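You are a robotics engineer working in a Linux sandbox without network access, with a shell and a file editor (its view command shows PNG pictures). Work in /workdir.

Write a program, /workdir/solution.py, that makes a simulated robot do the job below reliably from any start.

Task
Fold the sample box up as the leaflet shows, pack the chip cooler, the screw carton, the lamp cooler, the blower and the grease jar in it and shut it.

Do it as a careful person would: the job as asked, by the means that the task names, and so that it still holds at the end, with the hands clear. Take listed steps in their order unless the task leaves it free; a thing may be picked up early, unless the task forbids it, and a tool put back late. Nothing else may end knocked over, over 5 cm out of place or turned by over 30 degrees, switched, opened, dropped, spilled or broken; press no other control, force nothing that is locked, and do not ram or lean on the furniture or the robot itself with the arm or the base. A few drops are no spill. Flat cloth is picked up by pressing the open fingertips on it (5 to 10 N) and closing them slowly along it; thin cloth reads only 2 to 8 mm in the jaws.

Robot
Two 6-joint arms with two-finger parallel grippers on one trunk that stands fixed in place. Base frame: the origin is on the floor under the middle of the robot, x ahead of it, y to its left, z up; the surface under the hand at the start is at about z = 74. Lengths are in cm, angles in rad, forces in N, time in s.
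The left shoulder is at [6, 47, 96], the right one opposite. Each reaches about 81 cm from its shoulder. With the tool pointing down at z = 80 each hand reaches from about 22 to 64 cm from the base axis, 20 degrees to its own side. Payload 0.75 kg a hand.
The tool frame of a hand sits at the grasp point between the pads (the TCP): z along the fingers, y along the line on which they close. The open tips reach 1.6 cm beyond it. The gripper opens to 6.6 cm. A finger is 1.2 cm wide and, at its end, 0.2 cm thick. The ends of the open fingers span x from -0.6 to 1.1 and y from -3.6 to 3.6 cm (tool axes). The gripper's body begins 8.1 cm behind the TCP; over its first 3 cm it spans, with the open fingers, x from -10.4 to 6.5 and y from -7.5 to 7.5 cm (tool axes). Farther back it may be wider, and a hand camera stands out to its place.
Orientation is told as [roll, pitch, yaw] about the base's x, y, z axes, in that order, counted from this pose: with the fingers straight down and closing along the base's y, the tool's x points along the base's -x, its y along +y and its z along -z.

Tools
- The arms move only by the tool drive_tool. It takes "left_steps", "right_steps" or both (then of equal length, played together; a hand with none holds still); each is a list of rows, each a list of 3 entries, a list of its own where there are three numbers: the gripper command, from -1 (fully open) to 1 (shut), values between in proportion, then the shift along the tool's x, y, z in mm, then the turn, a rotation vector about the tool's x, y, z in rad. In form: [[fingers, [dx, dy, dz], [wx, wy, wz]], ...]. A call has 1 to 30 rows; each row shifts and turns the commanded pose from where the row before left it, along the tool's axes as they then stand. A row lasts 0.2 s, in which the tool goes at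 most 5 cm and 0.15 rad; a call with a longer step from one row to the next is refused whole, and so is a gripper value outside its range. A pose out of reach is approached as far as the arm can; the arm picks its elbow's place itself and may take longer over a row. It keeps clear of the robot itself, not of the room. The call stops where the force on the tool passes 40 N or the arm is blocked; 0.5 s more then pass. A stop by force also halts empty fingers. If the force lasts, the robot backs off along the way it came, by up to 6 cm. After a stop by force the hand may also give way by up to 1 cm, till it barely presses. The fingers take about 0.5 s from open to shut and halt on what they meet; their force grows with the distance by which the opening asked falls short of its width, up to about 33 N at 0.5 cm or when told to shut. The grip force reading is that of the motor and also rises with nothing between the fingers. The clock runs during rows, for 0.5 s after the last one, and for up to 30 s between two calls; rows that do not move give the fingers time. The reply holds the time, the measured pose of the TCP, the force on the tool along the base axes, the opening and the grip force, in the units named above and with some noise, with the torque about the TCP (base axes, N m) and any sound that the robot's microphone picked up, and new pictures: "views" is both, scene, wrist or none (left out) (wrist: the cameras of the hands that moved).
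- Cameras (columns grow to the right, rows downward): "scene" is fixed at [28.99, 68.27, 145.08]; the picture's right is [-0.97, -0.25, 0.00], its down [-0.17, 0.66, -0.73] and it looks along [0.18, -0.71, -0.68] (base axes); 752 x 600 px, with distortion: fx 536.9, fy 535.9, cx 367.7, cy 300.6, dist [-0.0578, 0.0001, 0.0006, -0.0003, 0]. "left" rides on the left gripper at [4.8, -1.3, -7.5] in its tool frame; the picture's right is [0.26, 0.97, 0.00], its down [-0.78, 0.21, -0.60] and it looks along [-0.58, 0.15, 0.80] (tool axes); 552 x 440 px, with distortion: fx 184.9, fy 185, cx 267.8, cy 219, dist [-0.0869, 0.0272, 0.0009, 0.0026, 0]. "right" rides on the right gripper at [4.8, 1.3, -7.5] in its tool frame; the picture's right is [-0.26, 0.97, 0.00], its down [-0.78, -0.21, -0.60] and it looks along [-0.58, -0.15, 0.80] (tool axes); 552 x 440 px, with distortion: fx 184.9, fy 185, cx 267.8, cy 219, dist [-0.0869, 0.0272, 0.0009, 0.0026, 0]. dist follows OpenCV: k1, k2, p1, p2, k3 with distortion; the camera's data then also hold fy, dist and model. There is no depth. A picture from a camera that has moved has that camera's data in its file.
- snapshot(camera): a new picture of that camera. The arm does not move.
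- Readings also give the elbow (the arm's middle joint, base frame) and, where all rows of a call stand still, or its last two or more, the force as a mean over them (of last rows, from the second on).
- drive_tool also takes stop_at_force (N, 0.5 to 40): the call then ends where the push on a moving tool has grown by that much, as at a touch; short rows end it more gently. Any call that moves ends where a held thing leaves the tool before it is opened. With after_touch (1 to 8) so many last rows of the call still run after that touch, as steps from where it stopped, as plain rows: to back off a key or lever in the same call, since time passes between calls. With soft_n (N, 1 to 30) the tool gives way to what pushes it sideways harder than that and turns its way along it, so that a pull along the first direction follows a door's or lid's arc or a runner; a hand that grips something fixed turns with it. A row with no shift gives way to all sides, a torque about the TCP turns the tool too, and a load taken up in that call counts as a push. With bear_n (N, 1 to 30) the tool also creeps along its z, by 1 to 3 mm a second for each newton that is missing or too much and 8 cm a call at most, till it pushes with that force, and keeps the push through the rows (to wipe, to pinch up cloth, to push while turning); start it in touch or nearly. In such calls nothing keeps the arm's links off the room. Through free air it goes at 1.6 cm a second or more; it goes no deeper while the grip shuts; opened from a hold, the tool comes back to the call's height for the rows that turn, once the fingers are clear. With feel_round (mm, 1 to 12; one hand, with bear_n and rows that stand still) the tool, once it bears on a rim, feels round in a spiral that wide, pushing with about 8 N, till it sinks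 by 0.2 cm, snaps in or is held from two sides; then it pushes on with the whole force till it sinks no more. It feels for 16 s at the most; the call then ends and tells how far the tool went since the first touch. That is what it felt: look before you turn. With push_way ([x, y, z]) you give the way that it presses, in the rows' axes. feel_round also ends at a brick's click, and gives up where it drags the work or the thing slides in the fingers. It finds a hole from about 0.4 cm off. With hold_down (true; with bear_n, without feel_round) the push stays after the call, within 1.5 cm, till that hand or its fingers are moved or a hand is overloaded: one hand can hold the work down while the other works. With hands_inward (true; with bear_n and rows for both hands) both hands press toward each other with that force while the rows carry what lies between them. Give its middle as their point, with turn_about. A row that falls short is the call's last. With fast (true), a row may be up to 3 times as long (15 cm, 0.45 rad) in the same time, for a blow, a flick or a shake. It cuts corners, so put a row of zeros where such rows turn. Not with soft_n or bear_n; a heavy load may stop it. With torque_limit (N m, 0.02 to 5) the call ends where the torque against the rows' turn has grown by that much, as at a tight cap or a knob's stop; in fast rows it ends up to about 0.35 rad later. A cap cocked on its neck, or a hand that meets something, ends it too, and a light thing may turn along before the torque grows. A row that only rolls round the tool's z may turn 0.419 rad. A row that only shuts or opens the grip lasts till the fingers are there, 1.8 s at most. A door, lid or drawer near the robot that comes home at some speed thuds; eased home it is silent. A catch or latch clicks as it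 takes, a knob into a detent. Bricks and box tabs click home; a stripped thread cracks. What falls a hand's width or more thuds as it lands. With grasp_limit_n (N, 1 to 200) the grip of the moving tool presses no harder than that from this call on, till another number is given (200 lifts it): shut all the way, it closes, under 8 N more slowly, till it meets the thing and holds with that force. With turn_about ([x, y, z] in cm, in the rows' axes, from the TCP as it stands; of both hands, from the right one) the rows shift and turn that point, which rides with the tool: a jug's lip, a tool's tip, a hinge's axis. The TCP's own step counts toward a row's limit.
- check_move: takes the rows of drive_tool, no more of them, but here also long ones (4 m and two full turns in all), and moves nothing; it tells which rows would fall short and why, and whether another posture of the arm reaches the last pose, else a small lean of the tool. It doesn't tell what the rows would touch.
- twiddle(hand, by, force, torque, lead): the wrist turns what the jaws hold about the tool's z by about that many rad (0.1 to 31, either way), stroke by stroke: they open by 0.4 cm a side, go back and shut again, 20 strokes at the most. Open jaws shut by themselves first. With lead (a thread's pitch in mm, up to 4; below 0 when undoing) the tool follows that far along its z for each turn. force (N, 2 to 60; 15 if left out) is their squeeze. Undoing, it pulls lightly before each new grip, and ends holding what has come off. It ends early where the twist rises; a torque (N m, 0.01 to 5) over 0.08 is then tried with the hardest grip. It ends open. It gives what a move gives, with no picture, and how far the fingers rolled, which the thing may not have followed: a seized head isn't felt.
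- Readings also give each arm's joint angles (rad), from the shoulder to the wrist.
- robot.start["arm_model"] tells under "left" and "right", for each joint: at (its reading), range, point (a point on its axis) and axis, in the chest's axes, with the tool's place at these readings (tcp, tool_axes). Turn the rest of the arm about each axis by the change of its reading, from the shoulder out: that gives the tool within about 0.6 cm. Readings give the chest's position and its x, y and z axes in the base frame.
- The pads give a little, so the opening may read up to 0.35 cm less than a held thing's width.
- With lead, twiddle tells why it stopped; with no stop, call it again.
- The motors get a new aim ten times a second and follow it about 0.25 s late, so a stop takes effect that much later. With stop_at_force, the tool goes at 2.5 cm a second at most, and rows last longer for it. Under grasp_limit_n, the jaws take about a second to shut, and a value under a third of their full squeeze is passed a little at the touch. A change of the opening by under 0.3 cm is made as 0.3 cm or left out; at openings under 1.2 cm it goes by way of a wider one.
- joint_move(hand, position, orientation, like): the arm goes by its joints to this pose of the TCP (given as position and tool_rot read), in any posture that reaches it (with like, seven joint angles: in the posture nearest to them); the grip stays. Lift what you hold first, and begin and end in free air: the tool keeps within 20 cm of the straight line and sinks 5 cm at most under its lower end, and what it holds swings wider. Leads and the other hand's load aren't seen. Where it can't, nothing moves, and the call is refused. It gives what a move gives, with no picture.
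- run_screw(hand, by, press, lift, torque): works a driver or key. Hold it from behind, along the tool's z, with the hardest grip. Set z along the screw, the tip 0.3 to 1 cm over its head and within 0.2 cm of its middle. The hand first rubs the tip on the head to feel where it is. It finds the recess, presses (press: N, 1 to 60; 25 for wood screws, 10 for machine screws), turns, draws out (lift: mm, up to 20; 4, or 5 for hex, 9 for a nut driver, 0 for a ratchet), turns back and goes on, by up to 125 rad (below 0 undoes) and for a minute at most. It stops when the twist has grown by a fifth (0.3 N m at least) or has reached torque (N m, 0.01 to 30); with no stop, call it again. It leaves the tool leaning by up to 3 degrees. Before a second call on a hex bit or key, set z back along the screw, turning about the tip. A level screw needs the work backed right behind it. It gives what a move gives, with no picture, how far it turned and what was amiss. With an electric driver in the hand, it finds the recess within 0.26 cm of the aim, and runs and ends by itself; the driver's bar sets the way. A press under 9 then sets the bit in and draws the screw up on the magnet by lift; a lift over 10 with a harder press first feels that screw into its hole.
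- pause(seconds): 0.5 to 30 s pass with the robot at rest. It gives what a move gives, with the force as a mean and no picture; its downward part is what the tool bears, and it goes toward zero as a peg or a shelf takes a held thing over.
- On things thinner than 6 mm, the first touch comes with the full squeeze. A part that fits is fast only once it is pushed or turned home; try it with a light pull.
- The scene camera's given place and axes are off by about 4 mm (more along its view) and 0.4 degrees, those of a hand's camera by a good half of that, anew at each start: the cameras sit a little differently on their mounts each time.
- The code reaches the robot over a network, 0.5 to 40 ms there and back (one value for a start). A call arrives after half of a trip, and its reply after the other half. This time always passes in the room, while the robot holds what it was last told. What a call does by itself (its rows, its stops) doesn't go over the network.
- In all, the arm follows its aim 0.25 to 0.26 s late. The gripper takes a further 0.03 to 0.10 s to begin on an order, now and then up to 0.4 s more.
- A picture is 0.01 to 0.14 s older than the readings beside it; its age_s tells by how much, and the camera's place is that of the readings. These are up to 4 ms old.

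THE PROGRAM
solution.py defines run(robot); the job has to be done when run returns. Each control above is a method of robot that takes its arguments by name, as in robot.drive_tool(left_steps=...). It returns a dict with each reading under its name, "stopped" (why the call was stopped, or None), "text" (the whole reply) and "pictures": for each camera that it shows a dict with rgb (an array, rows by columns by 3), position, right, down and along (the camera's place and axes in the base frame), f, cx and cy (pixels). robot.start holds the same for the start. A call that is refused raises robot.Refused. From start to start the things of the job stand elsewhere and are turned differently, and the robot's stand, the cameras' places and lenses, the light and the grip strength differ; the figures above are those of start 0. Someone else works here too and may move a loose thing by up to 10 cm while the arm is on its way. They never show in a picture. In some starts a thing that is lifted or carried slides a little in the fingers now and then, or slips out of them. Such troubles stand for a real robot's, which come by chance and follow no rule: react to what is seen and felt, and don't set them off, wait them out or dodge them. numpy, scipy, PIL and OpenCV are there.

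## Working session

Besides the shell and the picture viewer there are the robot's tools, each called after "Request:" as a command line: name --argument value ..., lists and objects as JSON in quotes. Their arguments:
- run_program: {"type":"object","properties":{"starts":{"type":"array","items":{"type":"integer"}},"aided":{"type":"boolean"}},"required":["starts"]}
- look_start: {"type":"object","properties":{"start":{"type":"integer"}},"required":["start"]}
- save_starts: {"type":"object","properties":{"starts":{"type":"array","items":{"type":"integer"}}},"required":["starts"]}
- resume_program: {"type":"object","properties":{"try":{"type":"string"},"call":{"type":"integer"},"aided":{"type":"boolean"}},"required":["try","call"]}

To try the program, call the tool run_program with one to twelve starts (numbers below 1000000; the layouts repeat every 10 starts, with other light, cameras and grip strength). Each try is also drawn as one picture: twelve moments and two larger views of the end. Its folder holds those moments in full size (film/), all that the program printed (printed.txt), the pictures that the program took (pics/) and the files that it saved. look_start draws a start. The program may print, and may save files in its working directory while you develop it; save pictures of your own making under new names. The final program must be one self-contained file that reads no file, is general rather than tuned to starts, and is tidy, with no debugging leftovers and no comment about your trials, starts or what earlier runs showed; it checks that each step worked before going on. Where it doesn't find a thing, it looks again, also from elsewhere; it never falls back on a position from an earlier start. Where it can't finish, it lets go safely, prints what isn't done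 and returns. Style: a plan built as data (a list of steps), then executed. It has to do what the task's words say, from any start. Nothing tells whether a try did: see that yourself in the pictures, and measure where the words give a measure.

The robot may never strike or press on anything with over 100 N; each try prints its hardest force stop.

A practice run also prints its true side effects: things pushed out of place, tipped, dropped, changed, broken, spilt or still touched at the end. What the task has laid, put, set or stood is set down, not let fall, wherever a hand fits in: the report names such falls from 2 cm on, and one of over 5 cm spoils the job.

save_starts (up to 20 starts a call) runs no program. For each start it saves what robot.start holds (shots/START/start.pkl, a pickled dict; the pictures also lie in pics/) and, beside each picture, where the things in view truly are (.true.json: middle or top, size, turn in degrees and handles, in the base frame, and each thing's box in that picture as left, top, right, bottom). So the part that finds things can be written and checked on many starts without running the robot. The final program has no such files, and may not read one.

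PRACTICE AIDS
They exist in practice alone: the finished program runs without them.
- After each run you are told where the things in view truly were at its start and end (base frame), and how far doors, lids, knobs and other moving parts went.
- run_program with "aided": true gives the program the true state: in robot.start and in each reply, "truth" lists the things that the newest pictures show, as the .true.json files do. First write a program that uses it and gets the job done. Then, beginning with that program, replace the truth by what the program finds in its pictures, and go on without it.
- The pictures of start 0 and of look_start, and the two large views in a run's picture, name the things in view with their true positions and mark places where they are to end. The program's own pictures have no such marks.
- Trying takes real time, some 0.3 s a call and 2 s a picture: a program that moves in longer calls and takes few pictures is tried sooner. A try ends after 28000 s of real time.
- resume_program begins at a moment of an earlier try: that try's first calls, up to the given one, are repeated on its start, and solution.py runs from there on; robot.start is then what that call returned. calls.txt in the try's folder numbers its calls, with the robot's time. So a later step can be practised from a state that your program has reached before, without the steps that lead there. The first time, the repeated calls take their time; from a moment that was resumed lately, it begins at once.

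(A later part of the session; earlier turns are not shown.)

```bash
cd /workdir/dev; W=190 ./n | sed 's/o[0-9]*\/[0-9.]* //; s/ [nf]B[0-9-]*//g; s/ fW1//'
```

```text
/workdir/runs/093_start0
347 == 10 set_upright far
347 take ('far', 2, -1, -12) 0.5
351 look#0 342 0.87 [40. 9.6 0.9] n71 f68 nF90 fF87 | d[-0.3 -0.2 -0.1] n70 f67 nF89 fF87
355 took l tip[10.3 1.9 1.9] err[0.1 -0.1 -0.1] gap0.16 g33.2 F[-14. 10. 3.] n70 f90 nF89 fF87 [40.3 9.7 1.] 
357 look#1 338 0.86 [40. 9.4 1.1] n71 f71 nF90 fF87 | d[-0.3 -0.3 0.1] n70 f71 nF89 fF87
357 == 11 raise_front (39, 4, -5)
357 front (-5, -1) 7.8
366 take ('near', 0, 1, 0) 0.0
368 look#2 270 0.70 [39.9 9.4 1.] n71 f70 nF90 fF87 | d[-0.4 -0.3 -0.] n70 f71 nF89 fF87
372 took l tip[-10.2 0.1 1.7] err[-0. 0.1 -0.2] gap0.2 g32.8 F[3. -4. 6.] n89 f71 nF89 fF87 [40.2 9.7 1.] 
376 under r tip[-5.2 -15.9 3.3] err[-0.2 -0. 0.2] gap6.0 g0.1 F[-8. -8. 5.] n91 f71 nF89 fF87 [40.5 9.5 2.] 
380 pinched r tip[-5.2 -16.2 4.3] err[-0.2 -0.1 -0.] gap0.2 g33.6 F[-3. 1. 3.] n90 f71 nF89 fF87 F18 R12 I12 K1 [40.3 9.6 2.] 
387 curled r tip[-5. -14.4 4.7] err[-0. -0.2 0.2] gap0.16 g33.3 F[9. 14. -5.] n72 f71 nF89 fF87 F11 R7 I67 K1 [39.6 4.1 -5.] 
387 press left 2.3 tilt 34 gap 1.0
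390 look#3 533 0.99 [39.6 3.7 -4.6] n70 f73 nF90 fF85 F10 R8 I9 | d[-0.1 -0.4 0.4] n72 f70 nF89 fF87 F11 R7 I67 K1
394 held l tip[1.1 4. 0.4] err[0.1 -0. 0.] gap0.0 g25.6 F[3. -4. 16.] n72 f70 nF89 fF87 F18 R7 I61 [39.7 4. -5.] 
396 upright r tip[-5.7 -10.4 7.7] err[0.1 -0.7 -0.2] gap0.16 g33.0 F[-12. -25. -4.] n72 f70 nF89 fF87 F58 R5 I49 [39.6 4. -5.] 
400 look#4 289 0.98 [39.3 3.8 -5.2] n72 f71 nF88 fF87 F26 R4 I41 | d[-0.3 -0.2 -0.2] n72 f70 nF89 fF87 F26 R3 I43
400 == 12 roll_front
410 level r tip[4.3 -7.1 5.4] err[0.3 -0.1 1.1] gap4.72 g2.6 F[-6. -8. 10.] n72 f72 nF99 fF101 F91 R6 I66 [39.6 4. -5.] 
413 take ('far', 4.5, -1, -24) 1.5
414 look#5 417 0.99 [39.4 3.8 -5.1] n74 f74 nF92 fF94 F87 R6 I77 | d[-0.2 -0.2 -0.1] n72 f73 nF99 fF101 F90 R6 I69
419 took l tip[10.4 4.3 2.3] err[0.2 -0.2 0.1] gap0.2 g33.4 F[-3. 3. 6.] n72 f88 nF99 fF90 F90 R7 I71 [39.7 4. -5.] 
421 take ('near', 2, 1, 0) 0.1
424 look#6 302 1.00 [39.3 3.7 -5.6] n75 f76 nF92 fF94 F89 R7 I77 | d[-0.4 -0.3 -0.6] n75 f77 nF99 fF90 F90 R7 I73
428 took l tip[-10.1 2. 1.6] err[0.1 -0. -0.3] gap0.16 g32.9 F[3. -6. 6.] n89 f77 nF90 fF90 F89 R8 I75 [39.7 4. -6.] 
432 shut r tip[4.2 -7.4 4.9] err[0.2 0.8 3.] gap2.4 g32.5 F[-11. -12. 22.] n89 f81 nF92 fF90 F91 R5 I107 [39.7 4. -5.] 
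433 shut r tip[4.2 -7.5 4.9] err[0.1 0.7 3.] gap2.12 g33.0 F[-10. -11. 26.] n89 f82 nF93 fF90 F91 R5 I111 [39.7 4. -5.] 
434 shut r tip[4.2 -7.6 4.9] err[0.2 0.6 3.] gap1.96 g28.2 F[-10. -12. 25.] n89 f82 nF93 fF90 F91 R5 I113 [39.7 4. -5.] 
436 shut r tip[4.3 -7.7 4.9] err[0.2 0.5 2.9] gap1.76 g33.0 F[-19. -22. 22.] n89 f83 nF93 fF90 F91 R5 I117 [39.7 4. -5.] 
437 shut r tip[4.3 -7.7 4.9] err[0.2 0.5 2.9] gap1.64 g32.8 F[-20. -21. 24.] n89 f83 nF93 fF90 F91 R5 I119 [39.7 4.1 -5.] 
438 shut r tip[4.3 -7.8 4.8] err[0.2 0.4 2.9] gap1.56 g33.0 F[-17. -20. 24.] n89 f84 nF93 fF90 F91 R5 I121 [39.7 4.1 -5.] 
441 == 13 seat_front (42, 1, -15)
442 press 1.2 [0.45 -0.12 -0.88]
450 look#7 361 0.99 [40.8 2.9 -9.4] n86 f87 nF91 fF94 F87 R55 I122 | d[-0.2 -0.3 -0.4] n86 f86 nF90 fF90 F90 R6 I130
455 pressed l tip[-8.1 -7.9 5.8] err[-0.1 0.1 0.1] gap0.0 g25.8 F[-3. 2. 19.] n86 f86 nF90 fF90 F90 R19 I128 [41.3 2.8 -12.] 
456 jaws 0 r tip[4.4 -8.6 4.1] err[-0.4 1.6 2.1] gap1.44 g6.0 F[5. 14. 18.] n87 f87 nF90 fF90 F90 R25 I127 [41.3 2.8 -12.] 
456 ODD drive_tool {'right hand out of reach, approached as far as the arm can': "row 1 (row 1: the arm can't take that pose from this posture; short by 0.0 cm and 0.087 rad)"}
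458 jaws 1.5 r tip[4.4 -8.5 4.] err[0. 0. 0.] gap1.44 g6.9 F[-1. -0. 8.] n87 f87 nF90 fF90 F90 R26 I126 [41.3 2.8 -12.] 
460 jaws 0 r tip[4.4 -8.6 4.] err[-0. -0.1 -0.] gap1.2 g28.3 F[1. 1. 1.] n87 f87 nF90 fF90 F90 R32 I126 [41.3 2.8 -12.] 
464 pressed l tip[-8.3 -8. 5.7] err[-0.3 -0. 0.] gap0.0 g25.9 F[-2. -12. 22.] o-0/79.79 n87 f87 nF90 fF90 F90 R34 I120 [41.6 2.8 -13.] 
465 jaws 0 r tip[4.4 -8.5 4.] err[0. 0. 0.] gap1.44 g5.4 F[-5. -5. 1.] n87 f87 nF90 fF90 F90 R34 I120 [41.6 2.8 -13.] 
467 jaws 1.5 r tip[4.4 -8.5 4.] err[0. 0. 0.] gap1.44 g4.8 F[4. 6. 3.] n87 f87 nF90 fF90 F90 R34 I120 [41.6 2.8 -13.] 
468 jaws 0 r tip[4.4 -8.6 4.] err[0. -0. -0.] gap1.04 g31.8 F[3. 3. 3.] n87 f87 nF90 fF90 F90 R39 I125 [41.6 2.9 -13.] 
473 pressed l tip[-7.8 -7.3 5.7] err[0.2 0.2 -0.] gap0.0 g25.3 F[-1. -12. 23.] o-2/79.76 n87 f87 nF90 fF90 F90 R46 I115 [41.7 2.9 -13.] 
474 jaws 0 r tip[4.4 -8.6 4.] err[0.1 -0. -0.] gap1.08 g7.0 F[5. 4. 1.] n87 f87 nF90 fF90 F90 R47 I120 [41.7 2.9 -13.] 
476 jaws 1.5 r tip[4.4 -8.5 4.] err[0. 0.1 -0.] gap1.56 g2.3 F[5. 6. 0.] n88 f88 nF90 fF90 F90 R48 I105 [41.7 2.8 -14.] 
478 jaws 0 r tip[4.4 -8.6 4.] err[0.1 -0.1 -0.] gap0.84 g32.8 F[6. 5. 1.] n88 f88 nF90 fF90 F90 R53 I122 [41.7 3. -13.] 
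482 pressed l tip[-8.1 -8.2 5.1] err[-0.1 0.1 -0.6] gap0.0 g26.0 F[-0. -15. 20.] n87 f87 nF91 fF90 F90 R44 I111 [42. 3. -15.] 
484 jaws 0 r tip[4.5 -8.5 4.] err[0.1 0. -0.] gap1.4 g5.2 F[-5. -5. -0.] n87 f87 nF91 fF90 F90 R44 I113 [42. 2.9 -16.] 
486 jaws 1.5 r tip[4.5 -8.5 4.] err[0.1 0.1 -0.] gap1.6 g7.2 F[-7. -5. 0.] n86 f86 nF91 fF90 F90 R40 I111 [42. 2.9 -16.] 
487 jaws 0 r tip[4.5 -8.5 4.] err[0.1 0.1 -0.] gap1.12 g28.6 F[7. 7. -0.] n87 f87 nF90 fF90 F90 R44 I119 [41.9 3.1 -15.] 
492 pressed l tip[-8.2 -7.9 5.1] err[-0.2 0. -0.6] gap0.0 g25.9 F[-1. -17. 21.] o-2/79.76 n87 f87 nF90 fF90 F90 R41 I119 [42.1 3.2 -16.] 
493 jaws 0 r tip[4.5 -8.4 4.] err[0.1 0.2 -0.] gap1.28 g4.8 F[-6. -7. -0.] n87 f87 nF90 fF90 F90 R41 I120 [42.1 3.1 -16.] 
495 jaws 1.5 r tip[4.5 -8.3 4.] err[0.1 0.3 0.] gap1.56 g6.5 F[-6. -6. -0.] n86 f86 nF91 fF90 F90 R38 I113 [42.2 3.1 -16.] 
496 jaws 0 r tip[4.5 -8.4 4.] err[0.1 0.2 -0.] gap1.12 g28.4 F[6. 7. 2.] n87 f87 nF90 fF90 F90 R42 I121 [42.1 3.2 -16.] 
```

```bash
cd /workdir/dev; wc -l *.py; cat plan.py; cat walls.py
```

```text
     9 an13.py
    13 an14.py
    15 an15.py
     7 an16.py
    10 an17.py
    17 an18.py
     8 an19.py
     6 an20.py
     8 an21.py
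    23 an22.py
   195 arm.py
    82 base.py
    29 cam.py
    72 dbg.py
    19 dry.py
    32 exp.py
   163 fold.py
    87 goods.py
   132 hold.py
   153 job.py
    63 kin.py
   113 lid.py
    13 mk.py
    96 model.py
    13 mont.py
    29 off.py
   101 pack.py
    36 plan.py
   112 room.py
   150 see.py
     6 show.py
    75 shut.py
   155 track.py
   207 walls.py
  2249 total
class Job(Closer):
    def release(s):
        s.unhold(s.right)
        s.park(s.left)


CREASE, NEAR, FAR = (41, 9, -22), (44, 21, 4), (39, 21, 2)
ENDS, FRONT, SEAT, LID = (40, 10, 0), (39, 4, -5), (42, 1, -15), (41, -1, 0)
PLAN = [
    ('survey',),
    ('find_goods',),
    ('take_blank', (CREASE, NEAR)),
    ('crease_far', CREASE),
    ('turn_side', 'near', NEAR, FAR),
    ('lift_far', 44, FAR),
    ('turn_side', 'far', FAR),
    ('move_box', ENDS),
    ('fold_ears', 'front', 88),
    ('fold_ears', 'back', 88),
    ('set_upright', 'far'),
    ('raise_front', FRONT),
    ('roll_front',),
    ('seat_front', SEAT),
    ('raise_lid', LID),
    ('fold_flap', 'near_wing', 84),
    ('fold_flap', 'far_wing', 84),
    ('fold_flap', 'tuck', 45),
    ('release',),
    ('pack', 'chip cooler'),
    ('pack', 'screw carton'),
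    ('pack', 'lamp cooler'),
    ('pack', 'blower'),
    ('pack', 'grease jar'),
    ('lower_lid',),
    ('tuck_in',),
]
def on_inner(front, curl, d, off=0.0):
    """Where a point lies across the front crease: d along the inner wall and off its outer face."""
    rim = np.interp(curl, [0, 26, 123, 180], [0, 12, 14, 75])
    a = np.radians([front, front + rim, front + curl, front + curl - 90])
    return np.array([np.cos(a), np.sin(a)]) @ [WALL, 0.67, d, off]


def pinch_inner(front, curl):
    return *on_inner(front, curl, 2.9), front + curl - 90, 0


def squeeze_inner(front, curl, lean):
    """The station at which one fingertip bears on the inner wall and the other on the front wall."""
    u, w = on_inner(front, curl, 3.4, CARD / 2)
    a = rad(front)
    return u, w, lean, min(5.5, (CARD / 2 - u * math.sin(a) + w * math.cos(a)) / math.sin(a - rad(lean)))


class Builder(Folder):
    """The folds for which one hand holds the box down while the other works."""

    def ear_poses(s, name, way, finger, stations):
        """Poses with a fingertip on an ear's outer face, for stations of side angle, ear angle, height and opening."""
        (flip, lean, tilt), (sx, sy), poses = way, np.sign(OUTLINES[IX[name]][0]), []
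        for side, angle, height, gap in stations:
            along, inward = rz(rad(angle))[:2, :2] @ [4.2 + 0.3 * finger, -0.4]
            H = crease(s.box.frames(), PANELS[name][0], sy * (8.33 + along))
            poses.append(astride(H, *(ry(-rad(side)) @ [height, 0, inward])[::2], lean, gap, flip, finger, -sx * sy * tilt))
        return poses

    def ear_push(s, name, way):
        """The outer pad takes an ear round, low down, so that the side it hangs on doesn't give way instead."""
        return s.ear_poses(name, way, 1, [(78, angle, 1.7, 5.4) for angle in np.linspace(-32, 118, 7)])

    def ear_squeeze(s, name, way, last=168):
        """Poses and openings in which the inner finger takes an ear on round, and the jaws squeeze it toward its side."""
        side, upright = s.box[PANELS[name][0]], 87 + way[1]
        stations = [(side, angle, 2.8, gap) for angle, gap in ((25, 5), (50, 6), (75, OPEN), (100, OPEN), (120, 5.6), (145, 3.8))]
        stations += [(side + t * (upright - side), 145 + t * (last - 145), 2.8, 3.8 + t * (0.5 + 4 * math.sin(rad(last)) - 3.8)) for t in (0.5, 1)]
        return s.ear_poses(name, way, -1, stations), [station[3] for station in stations]

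    def fold_ears(s, end, rest):
        """Turns in the two ears at one end of the box."""
        arm, ways = s.right if end == 'front' else s.left, {}
        names = [name for name in ('far_' + end, 'near_' + end) if s.box[name] < rest - 7]

        def work(name, way):
            return s.ear_push(name, way)[::3] + s.ear_squeeze(name, way)[0][::7]
        for name in names:
            def cost(way):
                poses = work(name, way)
                return 3 * effort(arm, poses, s.things([name])) + (way[1] / 4) ** 2 + 0.1 * abs(arm.joints(poses[0], None)[0][5] - arm.q[5])
            ways[name] = min(((flip, lean, tilt) for flip in FLIPS for lean in (-5, 0, 4, 8) for tilt in (30, 37, 44)), key=cost)
            note('ear', name, ways[name], round(cost(ways[name]), 1))
        s.hold(s.other(arm), 5.0 if end == 'front' else -5.0, [T for name in names for T in work(name, ways[name])])
        for name in names:
            for attempt in range(4):
                if s.box[name] < 55:
                    path = s.ear_push(name, ways[name])
                    s.go(arm, raised(path[0], 7), width=5.4)
                    s.rig.move({arm: path}, speed=1.3, grasp_limit_n=200)
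                    where(s, arm, name)
                    s.rig.move({arm: [path[-2], raised(path[-2], 6)]}, speed=2.5)
                    s.box.expect(name, 60, 30)
                path, gaps = s.ear_squeeze(name, ways[name], 168 + 3 * attempt)
                s.go(arm, raised(path[0], 6), width=gaps[0])
                s.rig.move({arm: path[:-3]}, width=gaps[:-3], speed=1.5, grasp_limit_n=200)
                where(s, arm, 'round')
                s.rig.move({arm: path[-3:]}, width=gaps[-3:], speed=0.5, rest=2)
                where(s, arm, 'squeezed')
                s.rig.move({arm: path[-3:1:-1] + [raised(path[2], 7)]}, width=gaps[-3:1:-1] + [OPEN], speed=2.0, rest=1)
                s.box.expect(name, 60, 30)
                s.box.expect(PANELS[name][0], 72, 6)
                s.look(arm, slid=0.5)
                if s.box[name] > rest - 7:
                    break
            else:
                raise Failed(f'the {name} ear does not stay in')
        s.unhold(s.other(arm))

    def set_upright(s, name):
        """Pinches a side upright once more, so that it stays as steep as its crease allows."""
        s.take_wall(s.left, [name])
        s.leave_wall(s.left)
        s.look(s.left)

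    def front_path(s, at, flip, stations, finger):
        H = crease(s.box.frames(), 'front', at)
        return [astride(H, *station, flip, finger) for station in stations]

    def front_stance(s, spots, stations, finger):
        things = s.things(['front', 'rim', 'inner'])

        def cost(option):
            path = s.front_path(*option, stations, finger)
            return 3 * effort(s.right, path, things) + 0.02 * option[0] ** 2
        best = min([(at, flip) for at in spots for flip in FLIPS], key=cost)
        note('front', best, round(cost(best), 1))
        return best

    def scoop_front(s):
        """Tips the box by its near side so that a finger gets under the front flap, and pinches the flap."""
        arm = s.right
        scoop = [(13.5, 0.9, -45, 6), (9.3, 0.9, -45, 6), (*on_inner(20, 25, 2.9, CARD / 2), -45, 6)]
        stance = s.front_stance((-5, -3), scoop + [pinch_inner(5, 60), pinch_inner(5, 110)], 1)
        for attempt in range(4):
            s.go(arm, raised(s.front_path(*stance, scoop[:1], 1)[0], 5), width=6)
            _, T = s.take_wall(s.left, ['near'])
            s.rig.move({s.left: s.tipped(T, 13 + 2 * attempt)}, speed=1.2)
            s.rig.move({arm: s.front_path(*stance, scoop[:2], 1)}, speed=1.2, rest=1, views='scene')
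            where(s, arm, 'under')
            s.rig.move({arm: s.front_path(*stance, scoop[2:], 1), s.left: T}, speed=1.0)
            s.rig.move({arm: s.front_path(*stance, [pinch_inner(20, 25)] * 4, 1)}, width=np.linspace(4.5, 0, 4), grasp_limit_n=200, rest=1, views='scene')
            where(s, arm, 'pinched')
            s.leave_wall(s.left)
            if arm.gap > 0.08:
                for name, angle in (('front', 20), ('rim', 12), ('inner', 12)):
                    s.box.expect(name, angle, 8)
                return stance
            s.rig.move({arm: backed(arm.aim, 6)}, width=6)
            s.look(arm, s.left)
        raise Failed('the front flap could not be lifted off the table')

    def raise_front(s, place):
        """Creases the rim and the front wall by the pinched flap, and lets it back to where it stays."""
        arm, stance = s.right, s.scoop_front()
        path = [pinch_inner(*a) for a in ((20, 25), (8, 60), (5, 85), (5, 110), (15, 75), (40, 60), (65, 50), (32, 55))]
        s.box.state[:3] = place
        s.rig.move({arm: s.front_path(*stance, path[:5], 1)}, speed=1.5)
        where(s, arm, 'curled')
        s.hold(s.left, 4.0, s.front_path(*stance, path[4:7], 1))
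        stance = xf(inv(s.box.pose) @ arm.aim, TIP)[0], stance[1]
        s.rig.move({arm: s.front_path(*stance, path[5:7], 1)}, speed=1.2)
        where(s, arm, 'upright')
        s.rig.move({arm: s.front_path(*stance, path[7:], 1)}, speed=1.6)
        s.rig.move({arm: arm.aim}, width=3, rest=1)
        s.rig.move({arm: backed(arm.aim, 5)}, rest=1)
        for name, angle in (('front', 30), ('rim', 5), ('inner', 40)):
            s.box.expect(name, angle, 10)
        s.look(arm, slid=0.5)

    def roll_front(s):
        """Rolls the inner wall over the ears as the front wall rises, and squeezes it till its tabs click home."""
        arm = s.right
        rise = [(*on_inner(f, c, d, off), -50, g) for f, c, d, off, g in ((s.box['front'], 45, 1.3, 1.2, 0), (s.box['front'], 45, 1.3, 0.2, 0), (50, 48, 1.2, 0.2, 0), (70, 50, 1.4, 0.2, 3), (84, 54, 2.4, 0.2, 4.4))]
        rise += [squeeze_inner(*a) for a in ((88, 60, -52), (89, 78, -46), (90, 92, -38))]
        down = [squeeze_inner(*a) for a in ((90, 115, -26), (90, 135, -16), (90, 155, -8), (90, 178, 0))]
        stance = 4.0, -1
        if not s.left.push.any():
            s.hold(s.left, 4.0, s.front_path(*stance, rise[::2], -1))
        s.go(arm, backed(s.front_path(*stance, rise[:1], -1)[0], 5), width=0, rest=1)
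        s.rig.move({arm: s.front_path(*stance, rise[:-2], -1)}, width=[g[3] for g in rise[:-2]], speed=1.0, grasp_limit_n=200)
        s.rig.move({arm: s.front_path(*stance, rise[-2:], -1)}, width=[g[3] for g in rise[-2:]], speed=1.0, push={arm: [0, 0, -6]})
        where(s, arm, 'level')
        for name, angle in (('front', 90), ('rim', 9), ('inner', 80), ('near_front', 92), ('far_front', 92)):
            s.box.expect(name, angle, 4)
        poses = s.front_path(*stance, down, -1)
        s.unhold(s.left)
        s.take_wall(s.left, ['far'])
        s.leave_wall(s.left)
        s.take_wall(s.left, ['near'], lambda handle, T: crowding(s.left, T, arm, poses[-1:]))
        s.rig.move({arm: poses}, width=[g[3] for g in down], speed=1.0, rest=1)
        for squeeze in range(6):
            s.rig.move({arm: poses[-1]}, width=0, rest=2, push={arm: [0, 0, 0]})
            where(s, arm, 'shut')
            if arm.gap < 1.0:
                break
        s.leave_wall(s.left)
        for name, angle in (('rim', 55), ('inner', 122), ('near', 88), ('far', 88)):
            s.box.expect(name, angle, 4)

    def rim_press(s, pinch):
        """The easiest pose in which the left fingertips press on the rim beside the right hand's pinch, and its cost."""
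        poses = [s.box.pose @ tip_pose(frame(lean(0, slant), [flip, 0, 0]), [x, 0.7 - HY, WALL + 0.6])
                 for x in (-8, -6.5) for slant in (4, 12, 20, 28) for flip in FLIPS]
        costs = [strain(s.left, P) + crowding(s.left, P, s.right, [pinch]) for P in [s.left.pressing(T, 13 * (T[:3, 2] + [0, 0, -1])) for T in poses]]
        return poses[np.argmin(costs)], min(costs)

    def seat_front(s, place):
        """Presses the rim down, beside the light pinch that keeps the inner wall in, till both tabs click."""
        left, right = s.left, s.right
        s.drag(right, place)
        (T, cost), clicks = s.rim_press(right.aim), s.rig.clicks
        note('press', round(cost, 1), np.round(T[:3, 2], 2))
        s.go(left, raised(T, 5), width=0, rest=1)
        s.look(left, slid=0.5)
        T = s.rim_press(right.aim)[0]
        for attempt in range(5):
            spot = moved(T, s.box.pose[:3, 1] * (0, 0, 0.4, -0.4, 0)[attempt])
            s.rig.move({left: raised(spot, 1.5)}, push={left: [0, 0, 0]})
            s.rig.move({left: raised(spot, 0.3)}, speed=0.7)
            s.rig.move({left: [spot] * 3}, push={left: (11 + attempt / 2) * (T[:3, 2] + [0, 0, -1])})
            s.rig.move({right: right.aim}, width=1.4, grasp_limit_n=200, push={right: [0, 0, -4]}, rest=2)
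            where(s, left, 'pressed')
            for width, limit in ((0, 7), (1.5, 200), (0, 200)):
                if s.rig.clicks < clicks + 2:
                    s.rig.move({right: right.aim}, width=width, grasp_limit_n=limit, rest=2)
                    where(s, right, f'jaws {width}')
            if s.rig.clicks >= clicks + 2:
                break
        s.rig.move({left: raised(spot, 4)}, push={left: [0, 0, 0]})
        s.leave_wall(right)
        if s.rig.clicks < clicks + 2:
            raise Failed('the tabs of the front wall did not click')
        for name, angle in (('front', 89.5), ('rim', 81), ('inner', 98.5), ('near', 89), ('far', 89), ('near_front', 89.6), ('far_front', 89.6)):
            s.box.expect(name, angle, 0)
        s.look(left, right, slid=0.5)
```

```bash
cd /workdir/dev; cat base.py arm.py
```

```text
import math
import re
from collections import namedtuple
import numpy as np
import cv2
from scipy.ndimage import map_coordinates
from scipy.optimize import least_squares
from scipy.spatial.distance import cdist
from scipy.spatial.transform import Rotation as Rot

R0 = np.diag([-1.0, 1.0, -1.0])
HANDS = ('left', 'right')
rad = math.radians


def unit(v):
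    v = np.asarray(v, float)
    return v / np.linalg.norm(v)


def rotv(v):
    return Rot.from_rotvec(np.asarray(v, float)).as_matrix()


def logr(R):
    return Rot.from_matrix(R).as_rotvec()


def pose(R, p):
    T = np.eye(4)
    T[:3, :3] = R
    T[:3, 3] = p
    return T


def inv(T):
    return pose(T[:3, :3].T, -T[:3, :3].T @ T[:3, 3])


def xf(T, p):
    return np.asarray(p, float) @ T[:3, :3].T + T[:3, 3]


def frame(z, y):
    z = unit(z)
    y = np.asarray(y, float)
    y = unit(y - z * (y @ z))
    return np.column_stack([np.cross(y, z), y, z])


def read_pose(r, h):
    return pose(Rot.from_euler('xyz', r[h + '_tool_rot']).as_matrix() @ R0, r[h + '_position'])


def blend(A, B, t):
    return pose(A[:3, :3] @ rotv(t * logr(A[:3, :3].T @ B[:3, :3])), A[:3, 3] * (1 - t) + B[:3, 3] * t)


def row(g, A, B):
    D = inv(A) @ B
    return [float(g), [float(v) for v in D[:3, 3] * 10], [float(v) for v in logr(D[:3, :3])]]


def nudge(x):
    """A small pose from six numbers: rotation vector, then shift."""
    return pose(rotv(x[:3]), x[3:])


def unnudge(T):
    return np.r_[logr(T[:3, :3]), T[:3, 3]]


def moved(T, shift):
    return pose(T[:3, :3], T[:3, 3] + shift)


def raised(T, h):
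    return moved(T, [0, 0, h])


def backed(T, d):
    return T @ pose(np.eye(3), [0, 0, -d])
TIP = np.array([0.38, 0.0, 1.6])
OPEN = 6.6


def grip(width):
    return float(np.clip(1 - 2 * width / OPEN, -1, 1))


class Arm:
    """One arm: follows paths given for its true pose, allowing for sag, friction and calibration."""
    SAG = np.array([0, 5.1, 2.4, 2.4, 2.8, 0]) * 1e-3
    DRAG = np.array([2.7, 6.8, 2.5, 4.0, 3.5, 3.0]) * 1e-3
    STIFF = np.array([167.0, 250, 240, 67, 170, 20])
    LOAD_DRAG = np.array([0, 2.7, 2.8, 0, 2.0, 0]) * 1e-3

    def __init__(s, start, hand):
        s.hand, s.chain = hand, Chain(start, hand)
        s.side = 1 if s.chain.S[1] > 0 else -1
        s.offsets, s.shift, s.mount = np.zeros(6), np.zeros(3), np.eye(4)
        s.width, s.push, s.finger = OPEN, np.zeros(3), 0
        s.bias, s.unsure = np.zeros((2, 6)), True
        s.update(start)
        s.cmd, s.q_aim, s.way = s.read.copy(), s.q.copy(), np.zeros(6)

    def update(s, r):
        s.read = read_pose(r, s.hand)
        s.q = s.chain.ik(s.read, s.chain.read(r[s.hand + '_joint angles']))[0]
        s.gap, s.force = r[s.hand + '_grip_width'], np.array(r[s.hand + '_force'])

    def true(s, q):
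        T = s.chain.fk(q + s.offsets)
        T[:3, 3] += s.shift
        return T

    def joints(s, T, near):
        q, over = s.chain.ik(pose(T[:3, :3], T[:3, 3] - s.shift), near)
        return q - s.offsets, over

    @property
    def now(s):
        return s.true(s.q)

    @property
    def aim(s):
        return s.true(s.q_aim)

    def weight(s, q):
        E, W, T, A = s.chain.links(q)
        u, f, z = (E - s.chain.S) / s.chain.L[0], (W - E) / s.chain.L[1], T[:3, 2] - 0.4 * T[:3, 0]
        arms = np.array([z, 3.7 * u + 2.1 * f + z, 2.1 * f + z, z, z, z])
        return np.sum(A * np.cross(arms, [0, 0, -1.0]), 1)

    def lag(s, q, way):
        g = s.weight(q)
        learnt = s.bias[0] * (1 + way) / 2 + s.bias[1] * (1 - way) / 2
        return s.SAG * g - way * (s.DRAG + s.LOAD_DRAG * np.abs(g)) + learnt

    def give(s, q, F, gap):
        """How far the joints give under a force at the fingertip that touches."""
        J, tip = s.chain.jacobian(q), s.chain.fk(q)[:3, :3] @ (TIP + [0, s.finger * gap / 2, 0])
        return (J[:3].T @ F + J[3:].T @ np.cross(tip, F)) / 100 / s.STIFF

    def pressing(s, T, F):
        """The pose to aim at so that the shut fingertips, held up at T, press with force F."""
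        q = s.joints(T, None)[0]
        return s.true(q + s.give(q, np.array(F, float), 0))

    def rows(s, poses, widths, pushes):
        out, at = [], s.q_aim
        for T, w, F in zip(poses, widths, pushes):
            q, _ = s.joints(T, s.q_aim)
            moved = np.abs(q - at) > 0.0015
            s.way = np.where(moved, np.sign(q - at), s.way)
            at = np.where(moved, q, at)
            relief = 1 - np.array([0, 0.5, 0, 0, 0, 0]) * min(1.0, -F[2] / 12)
            C = s.chain.fk(q - s.lag(q, s.way * relief) + s.give(q, F, w or s.gap))
            out.append((grip(w), C))
            s.q_aim, s.width, s.push = q, w, F
        return out

    def learn(s):
        miss = np.clip(s.q - s.q_aim, -0.012, 0.012)
        s.bias[0] += 0.15 * miss * (s.way > 0) * [1, 1, 1, 0, 1, 0]
        s.bias[1] += 0.15 * miss * (s.way < 0) * [1, 1, 1, 0, 1, 0]


def span(A, B, speed, turn=None):
    """Rows needed from A to B at this speed (cm a row)."""
    D = inv(A) @ B
    return max(np.linalg.norm(D[:3, 3]) / speed, np.linalg.norm(logr(D[:3, :3])) / (turn or min(0.11, 0.08 * speed)))


class Rig:
    def __init__(s, robot):
        s.robot, s.last = robot, robot.start
        s.arms = {h: Arm(robot.start, h) for h in HANDS}
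        s.left, s.right = s.arms['left'], s.arms['right']
        s.clicks = 0

    def move(s, paths, speed=2.0, width=None, push=None, free=False, views=None, rest=0, laden=False, **options):
        """Takes one or both hands through their lists of poses (of equal length) together."""
        paths = {a: [a.aim] + list(p if isinstance(p, list) else [p]) for a, p in paths.items()}
        count, times = len(next(iter(paths.values()))), []
        for k in range(count - 1):
            n = max(1, math.ceil(max(span(p[k], p[k + 1], speed) for p in paths.values()) - 1e-6))
            times += [(k, (i + 1) / n) for i in range(n)]
        goals, shares = {}, np.minimum(1, np.arange(1, len(times) + rest + 1) / len(times))
        times += times[-1:] * rest
        for a, p in paths.items():
            w = [a.width] + list(width) if np.ndim(width) else [a.width if width is None else width] * count
            F = np.asarray((push or {}).get(a, a.push), float)
            goals[a] = a.rows([blend(p[k], p[k + 1], t) for k, t in times], [w[k] + t * (w[k + 1] - w[k]) for k, t in times],
                              [a.push + t * (F - a.push) for t in shares])
        r = s.play(goals, views, laden, options)
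        if free and not r['stopped']:
            for a in paths:
                a.learn()
        return r

    def play(s, goals, views, laden, options):
        """Sends each hand's (grip, commanded pose) goals as rows; only a laden hand heeds a thing leaving its jaws."""
        done, total = 0, len(next(iter(goals.values())))
        for call in range(total + 3):
            steps, at, index = {a: [] for a in goals}, {a: a.cmd for a in goals}, []
            for k in range(done, total):
                n = math.ceil(max(span(at[a], g[k][1], 4.9, 0.147) for a, g in goals.items()) + 1e-9)
                if len(index) + n > 30:
                    break
                for a, g in goals.items():
                    way = [blend(at[a], g[k][1], i / n) for i in range(n + 1)]
                    steps[a] += [row(g[k][0], A, B) for A, B in zip(way, way[1:])]
                    at[a] = way[-1]
                index += [k] * n
            done, idle = index[-1] + 1, {a: a.read for a in s.arms.values() if a not in goals}
            r = s.take(s.robot.drive_tool(**{a.hand + '_steps': rows for a, rows in steps.items()}, **options,
                                          **({'views': views} if views and done == total else {})))
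            short = [a for a in goals if any(k.startswith(a.hand + ' hand out of reach') for k in r)]
            for a in goals:
                a.cmd, a.unsure = (a.read.copy(), True) if r['stopped'] else (at[a], a.unsure)
            for a in idle if r['stopped'] else ():
                s.renew(a, idle[a])
            if r['stopped'] and 'left the tool' in r['stopped'] and not laden:
                done = index[int(re.search(r'row (\d+)', r['stopped'])[1]) - 1]
            elif r['stopped'] or short:
                for a in goals:
                    a.q_aim, a.way, a.push, a.width = a.q.copy(), np.zeros(6), np.zeros(3), a.gap
                for a in short:
                    s.settle(a)
                return dict(r, stopped=r['stopped'] or 'out of reach')
            if done == total:
                break
        return r

    def insist(s, arm, limit, rounds=2):
        """Pushes harder, up to a limit, while a load keeps the fingertips from their aim; returns how far off they stay."""
        for k in range(rounds + 1):
            miss = xf(arm.aim, TIP) - xf(arm.now, TIP)
            if np.linalg.norm(miss) < 0.25 or k == rounds:
                return np.linalg.norm(miss)
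            yields = np.array([xf(arm.true(arm.q + arm.give(arm.q, F, 0)), TIP) - xf(arm.now, TIP) for F in np.eye(3)]).T
            F = arm.push + np.linalg.solve(yields, miss)
            s.move({arm: arm.aim}, push={arm: F * min(1, limit / np.linalg.norm(F))}, rest=1)

    def renew(s, a, measured):
        """Gives an idle hand its commanded pose back, which a stop of the other hand has set to the measured one."""
        way = [blend(measured, a.cmd, t) for t in np.linspace(0, 1, 4)]
        r = s.take(s.robot.drive_tool(**{a.hand + '_steps': [row(grip(a.width), A, B) for A, B in zip(way, way[1:])]}))
        if r['stopped']:
            a.cmd, a.unsure = a.read.copy(), True

    def settle(s, a):
        """Pins down the commanded pose, which the readings only trail."""
        e = Rot.from_matrix(a.read[:3, :3] @ R0).as_euler('xyz')
        a.cmd = a.read.copy()
        try:
            s.take(s.robot.joint_move(hand=a.hand, position=[float(v) for v in a.cmd[:3, 3]], orientation=[float(v) for v in e]))
        except s.robot.Refused:
            return
        a.q_aim, a.way, a.push, a.unsure = a.q.copy(), np.zeros(6), np.zeros(3), False

    def take(s, r):
        s.last = r
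        for a in s.arms.values():
            a.update(r)
        s.clicks += r.get('heard', '').count('click')
        return r


def tip_pose(R, p, tip=TIP):
    return pose(R, np.asarray(p, float) - R @ tip)


def lean(az, tilt):
    az, tilt = rad(az), rad(tilt)
    return np.array([math.sin(tilt) * math.cos(az), math.sin(tilt) * math.sin(az), -math.cos(tilt)])
```

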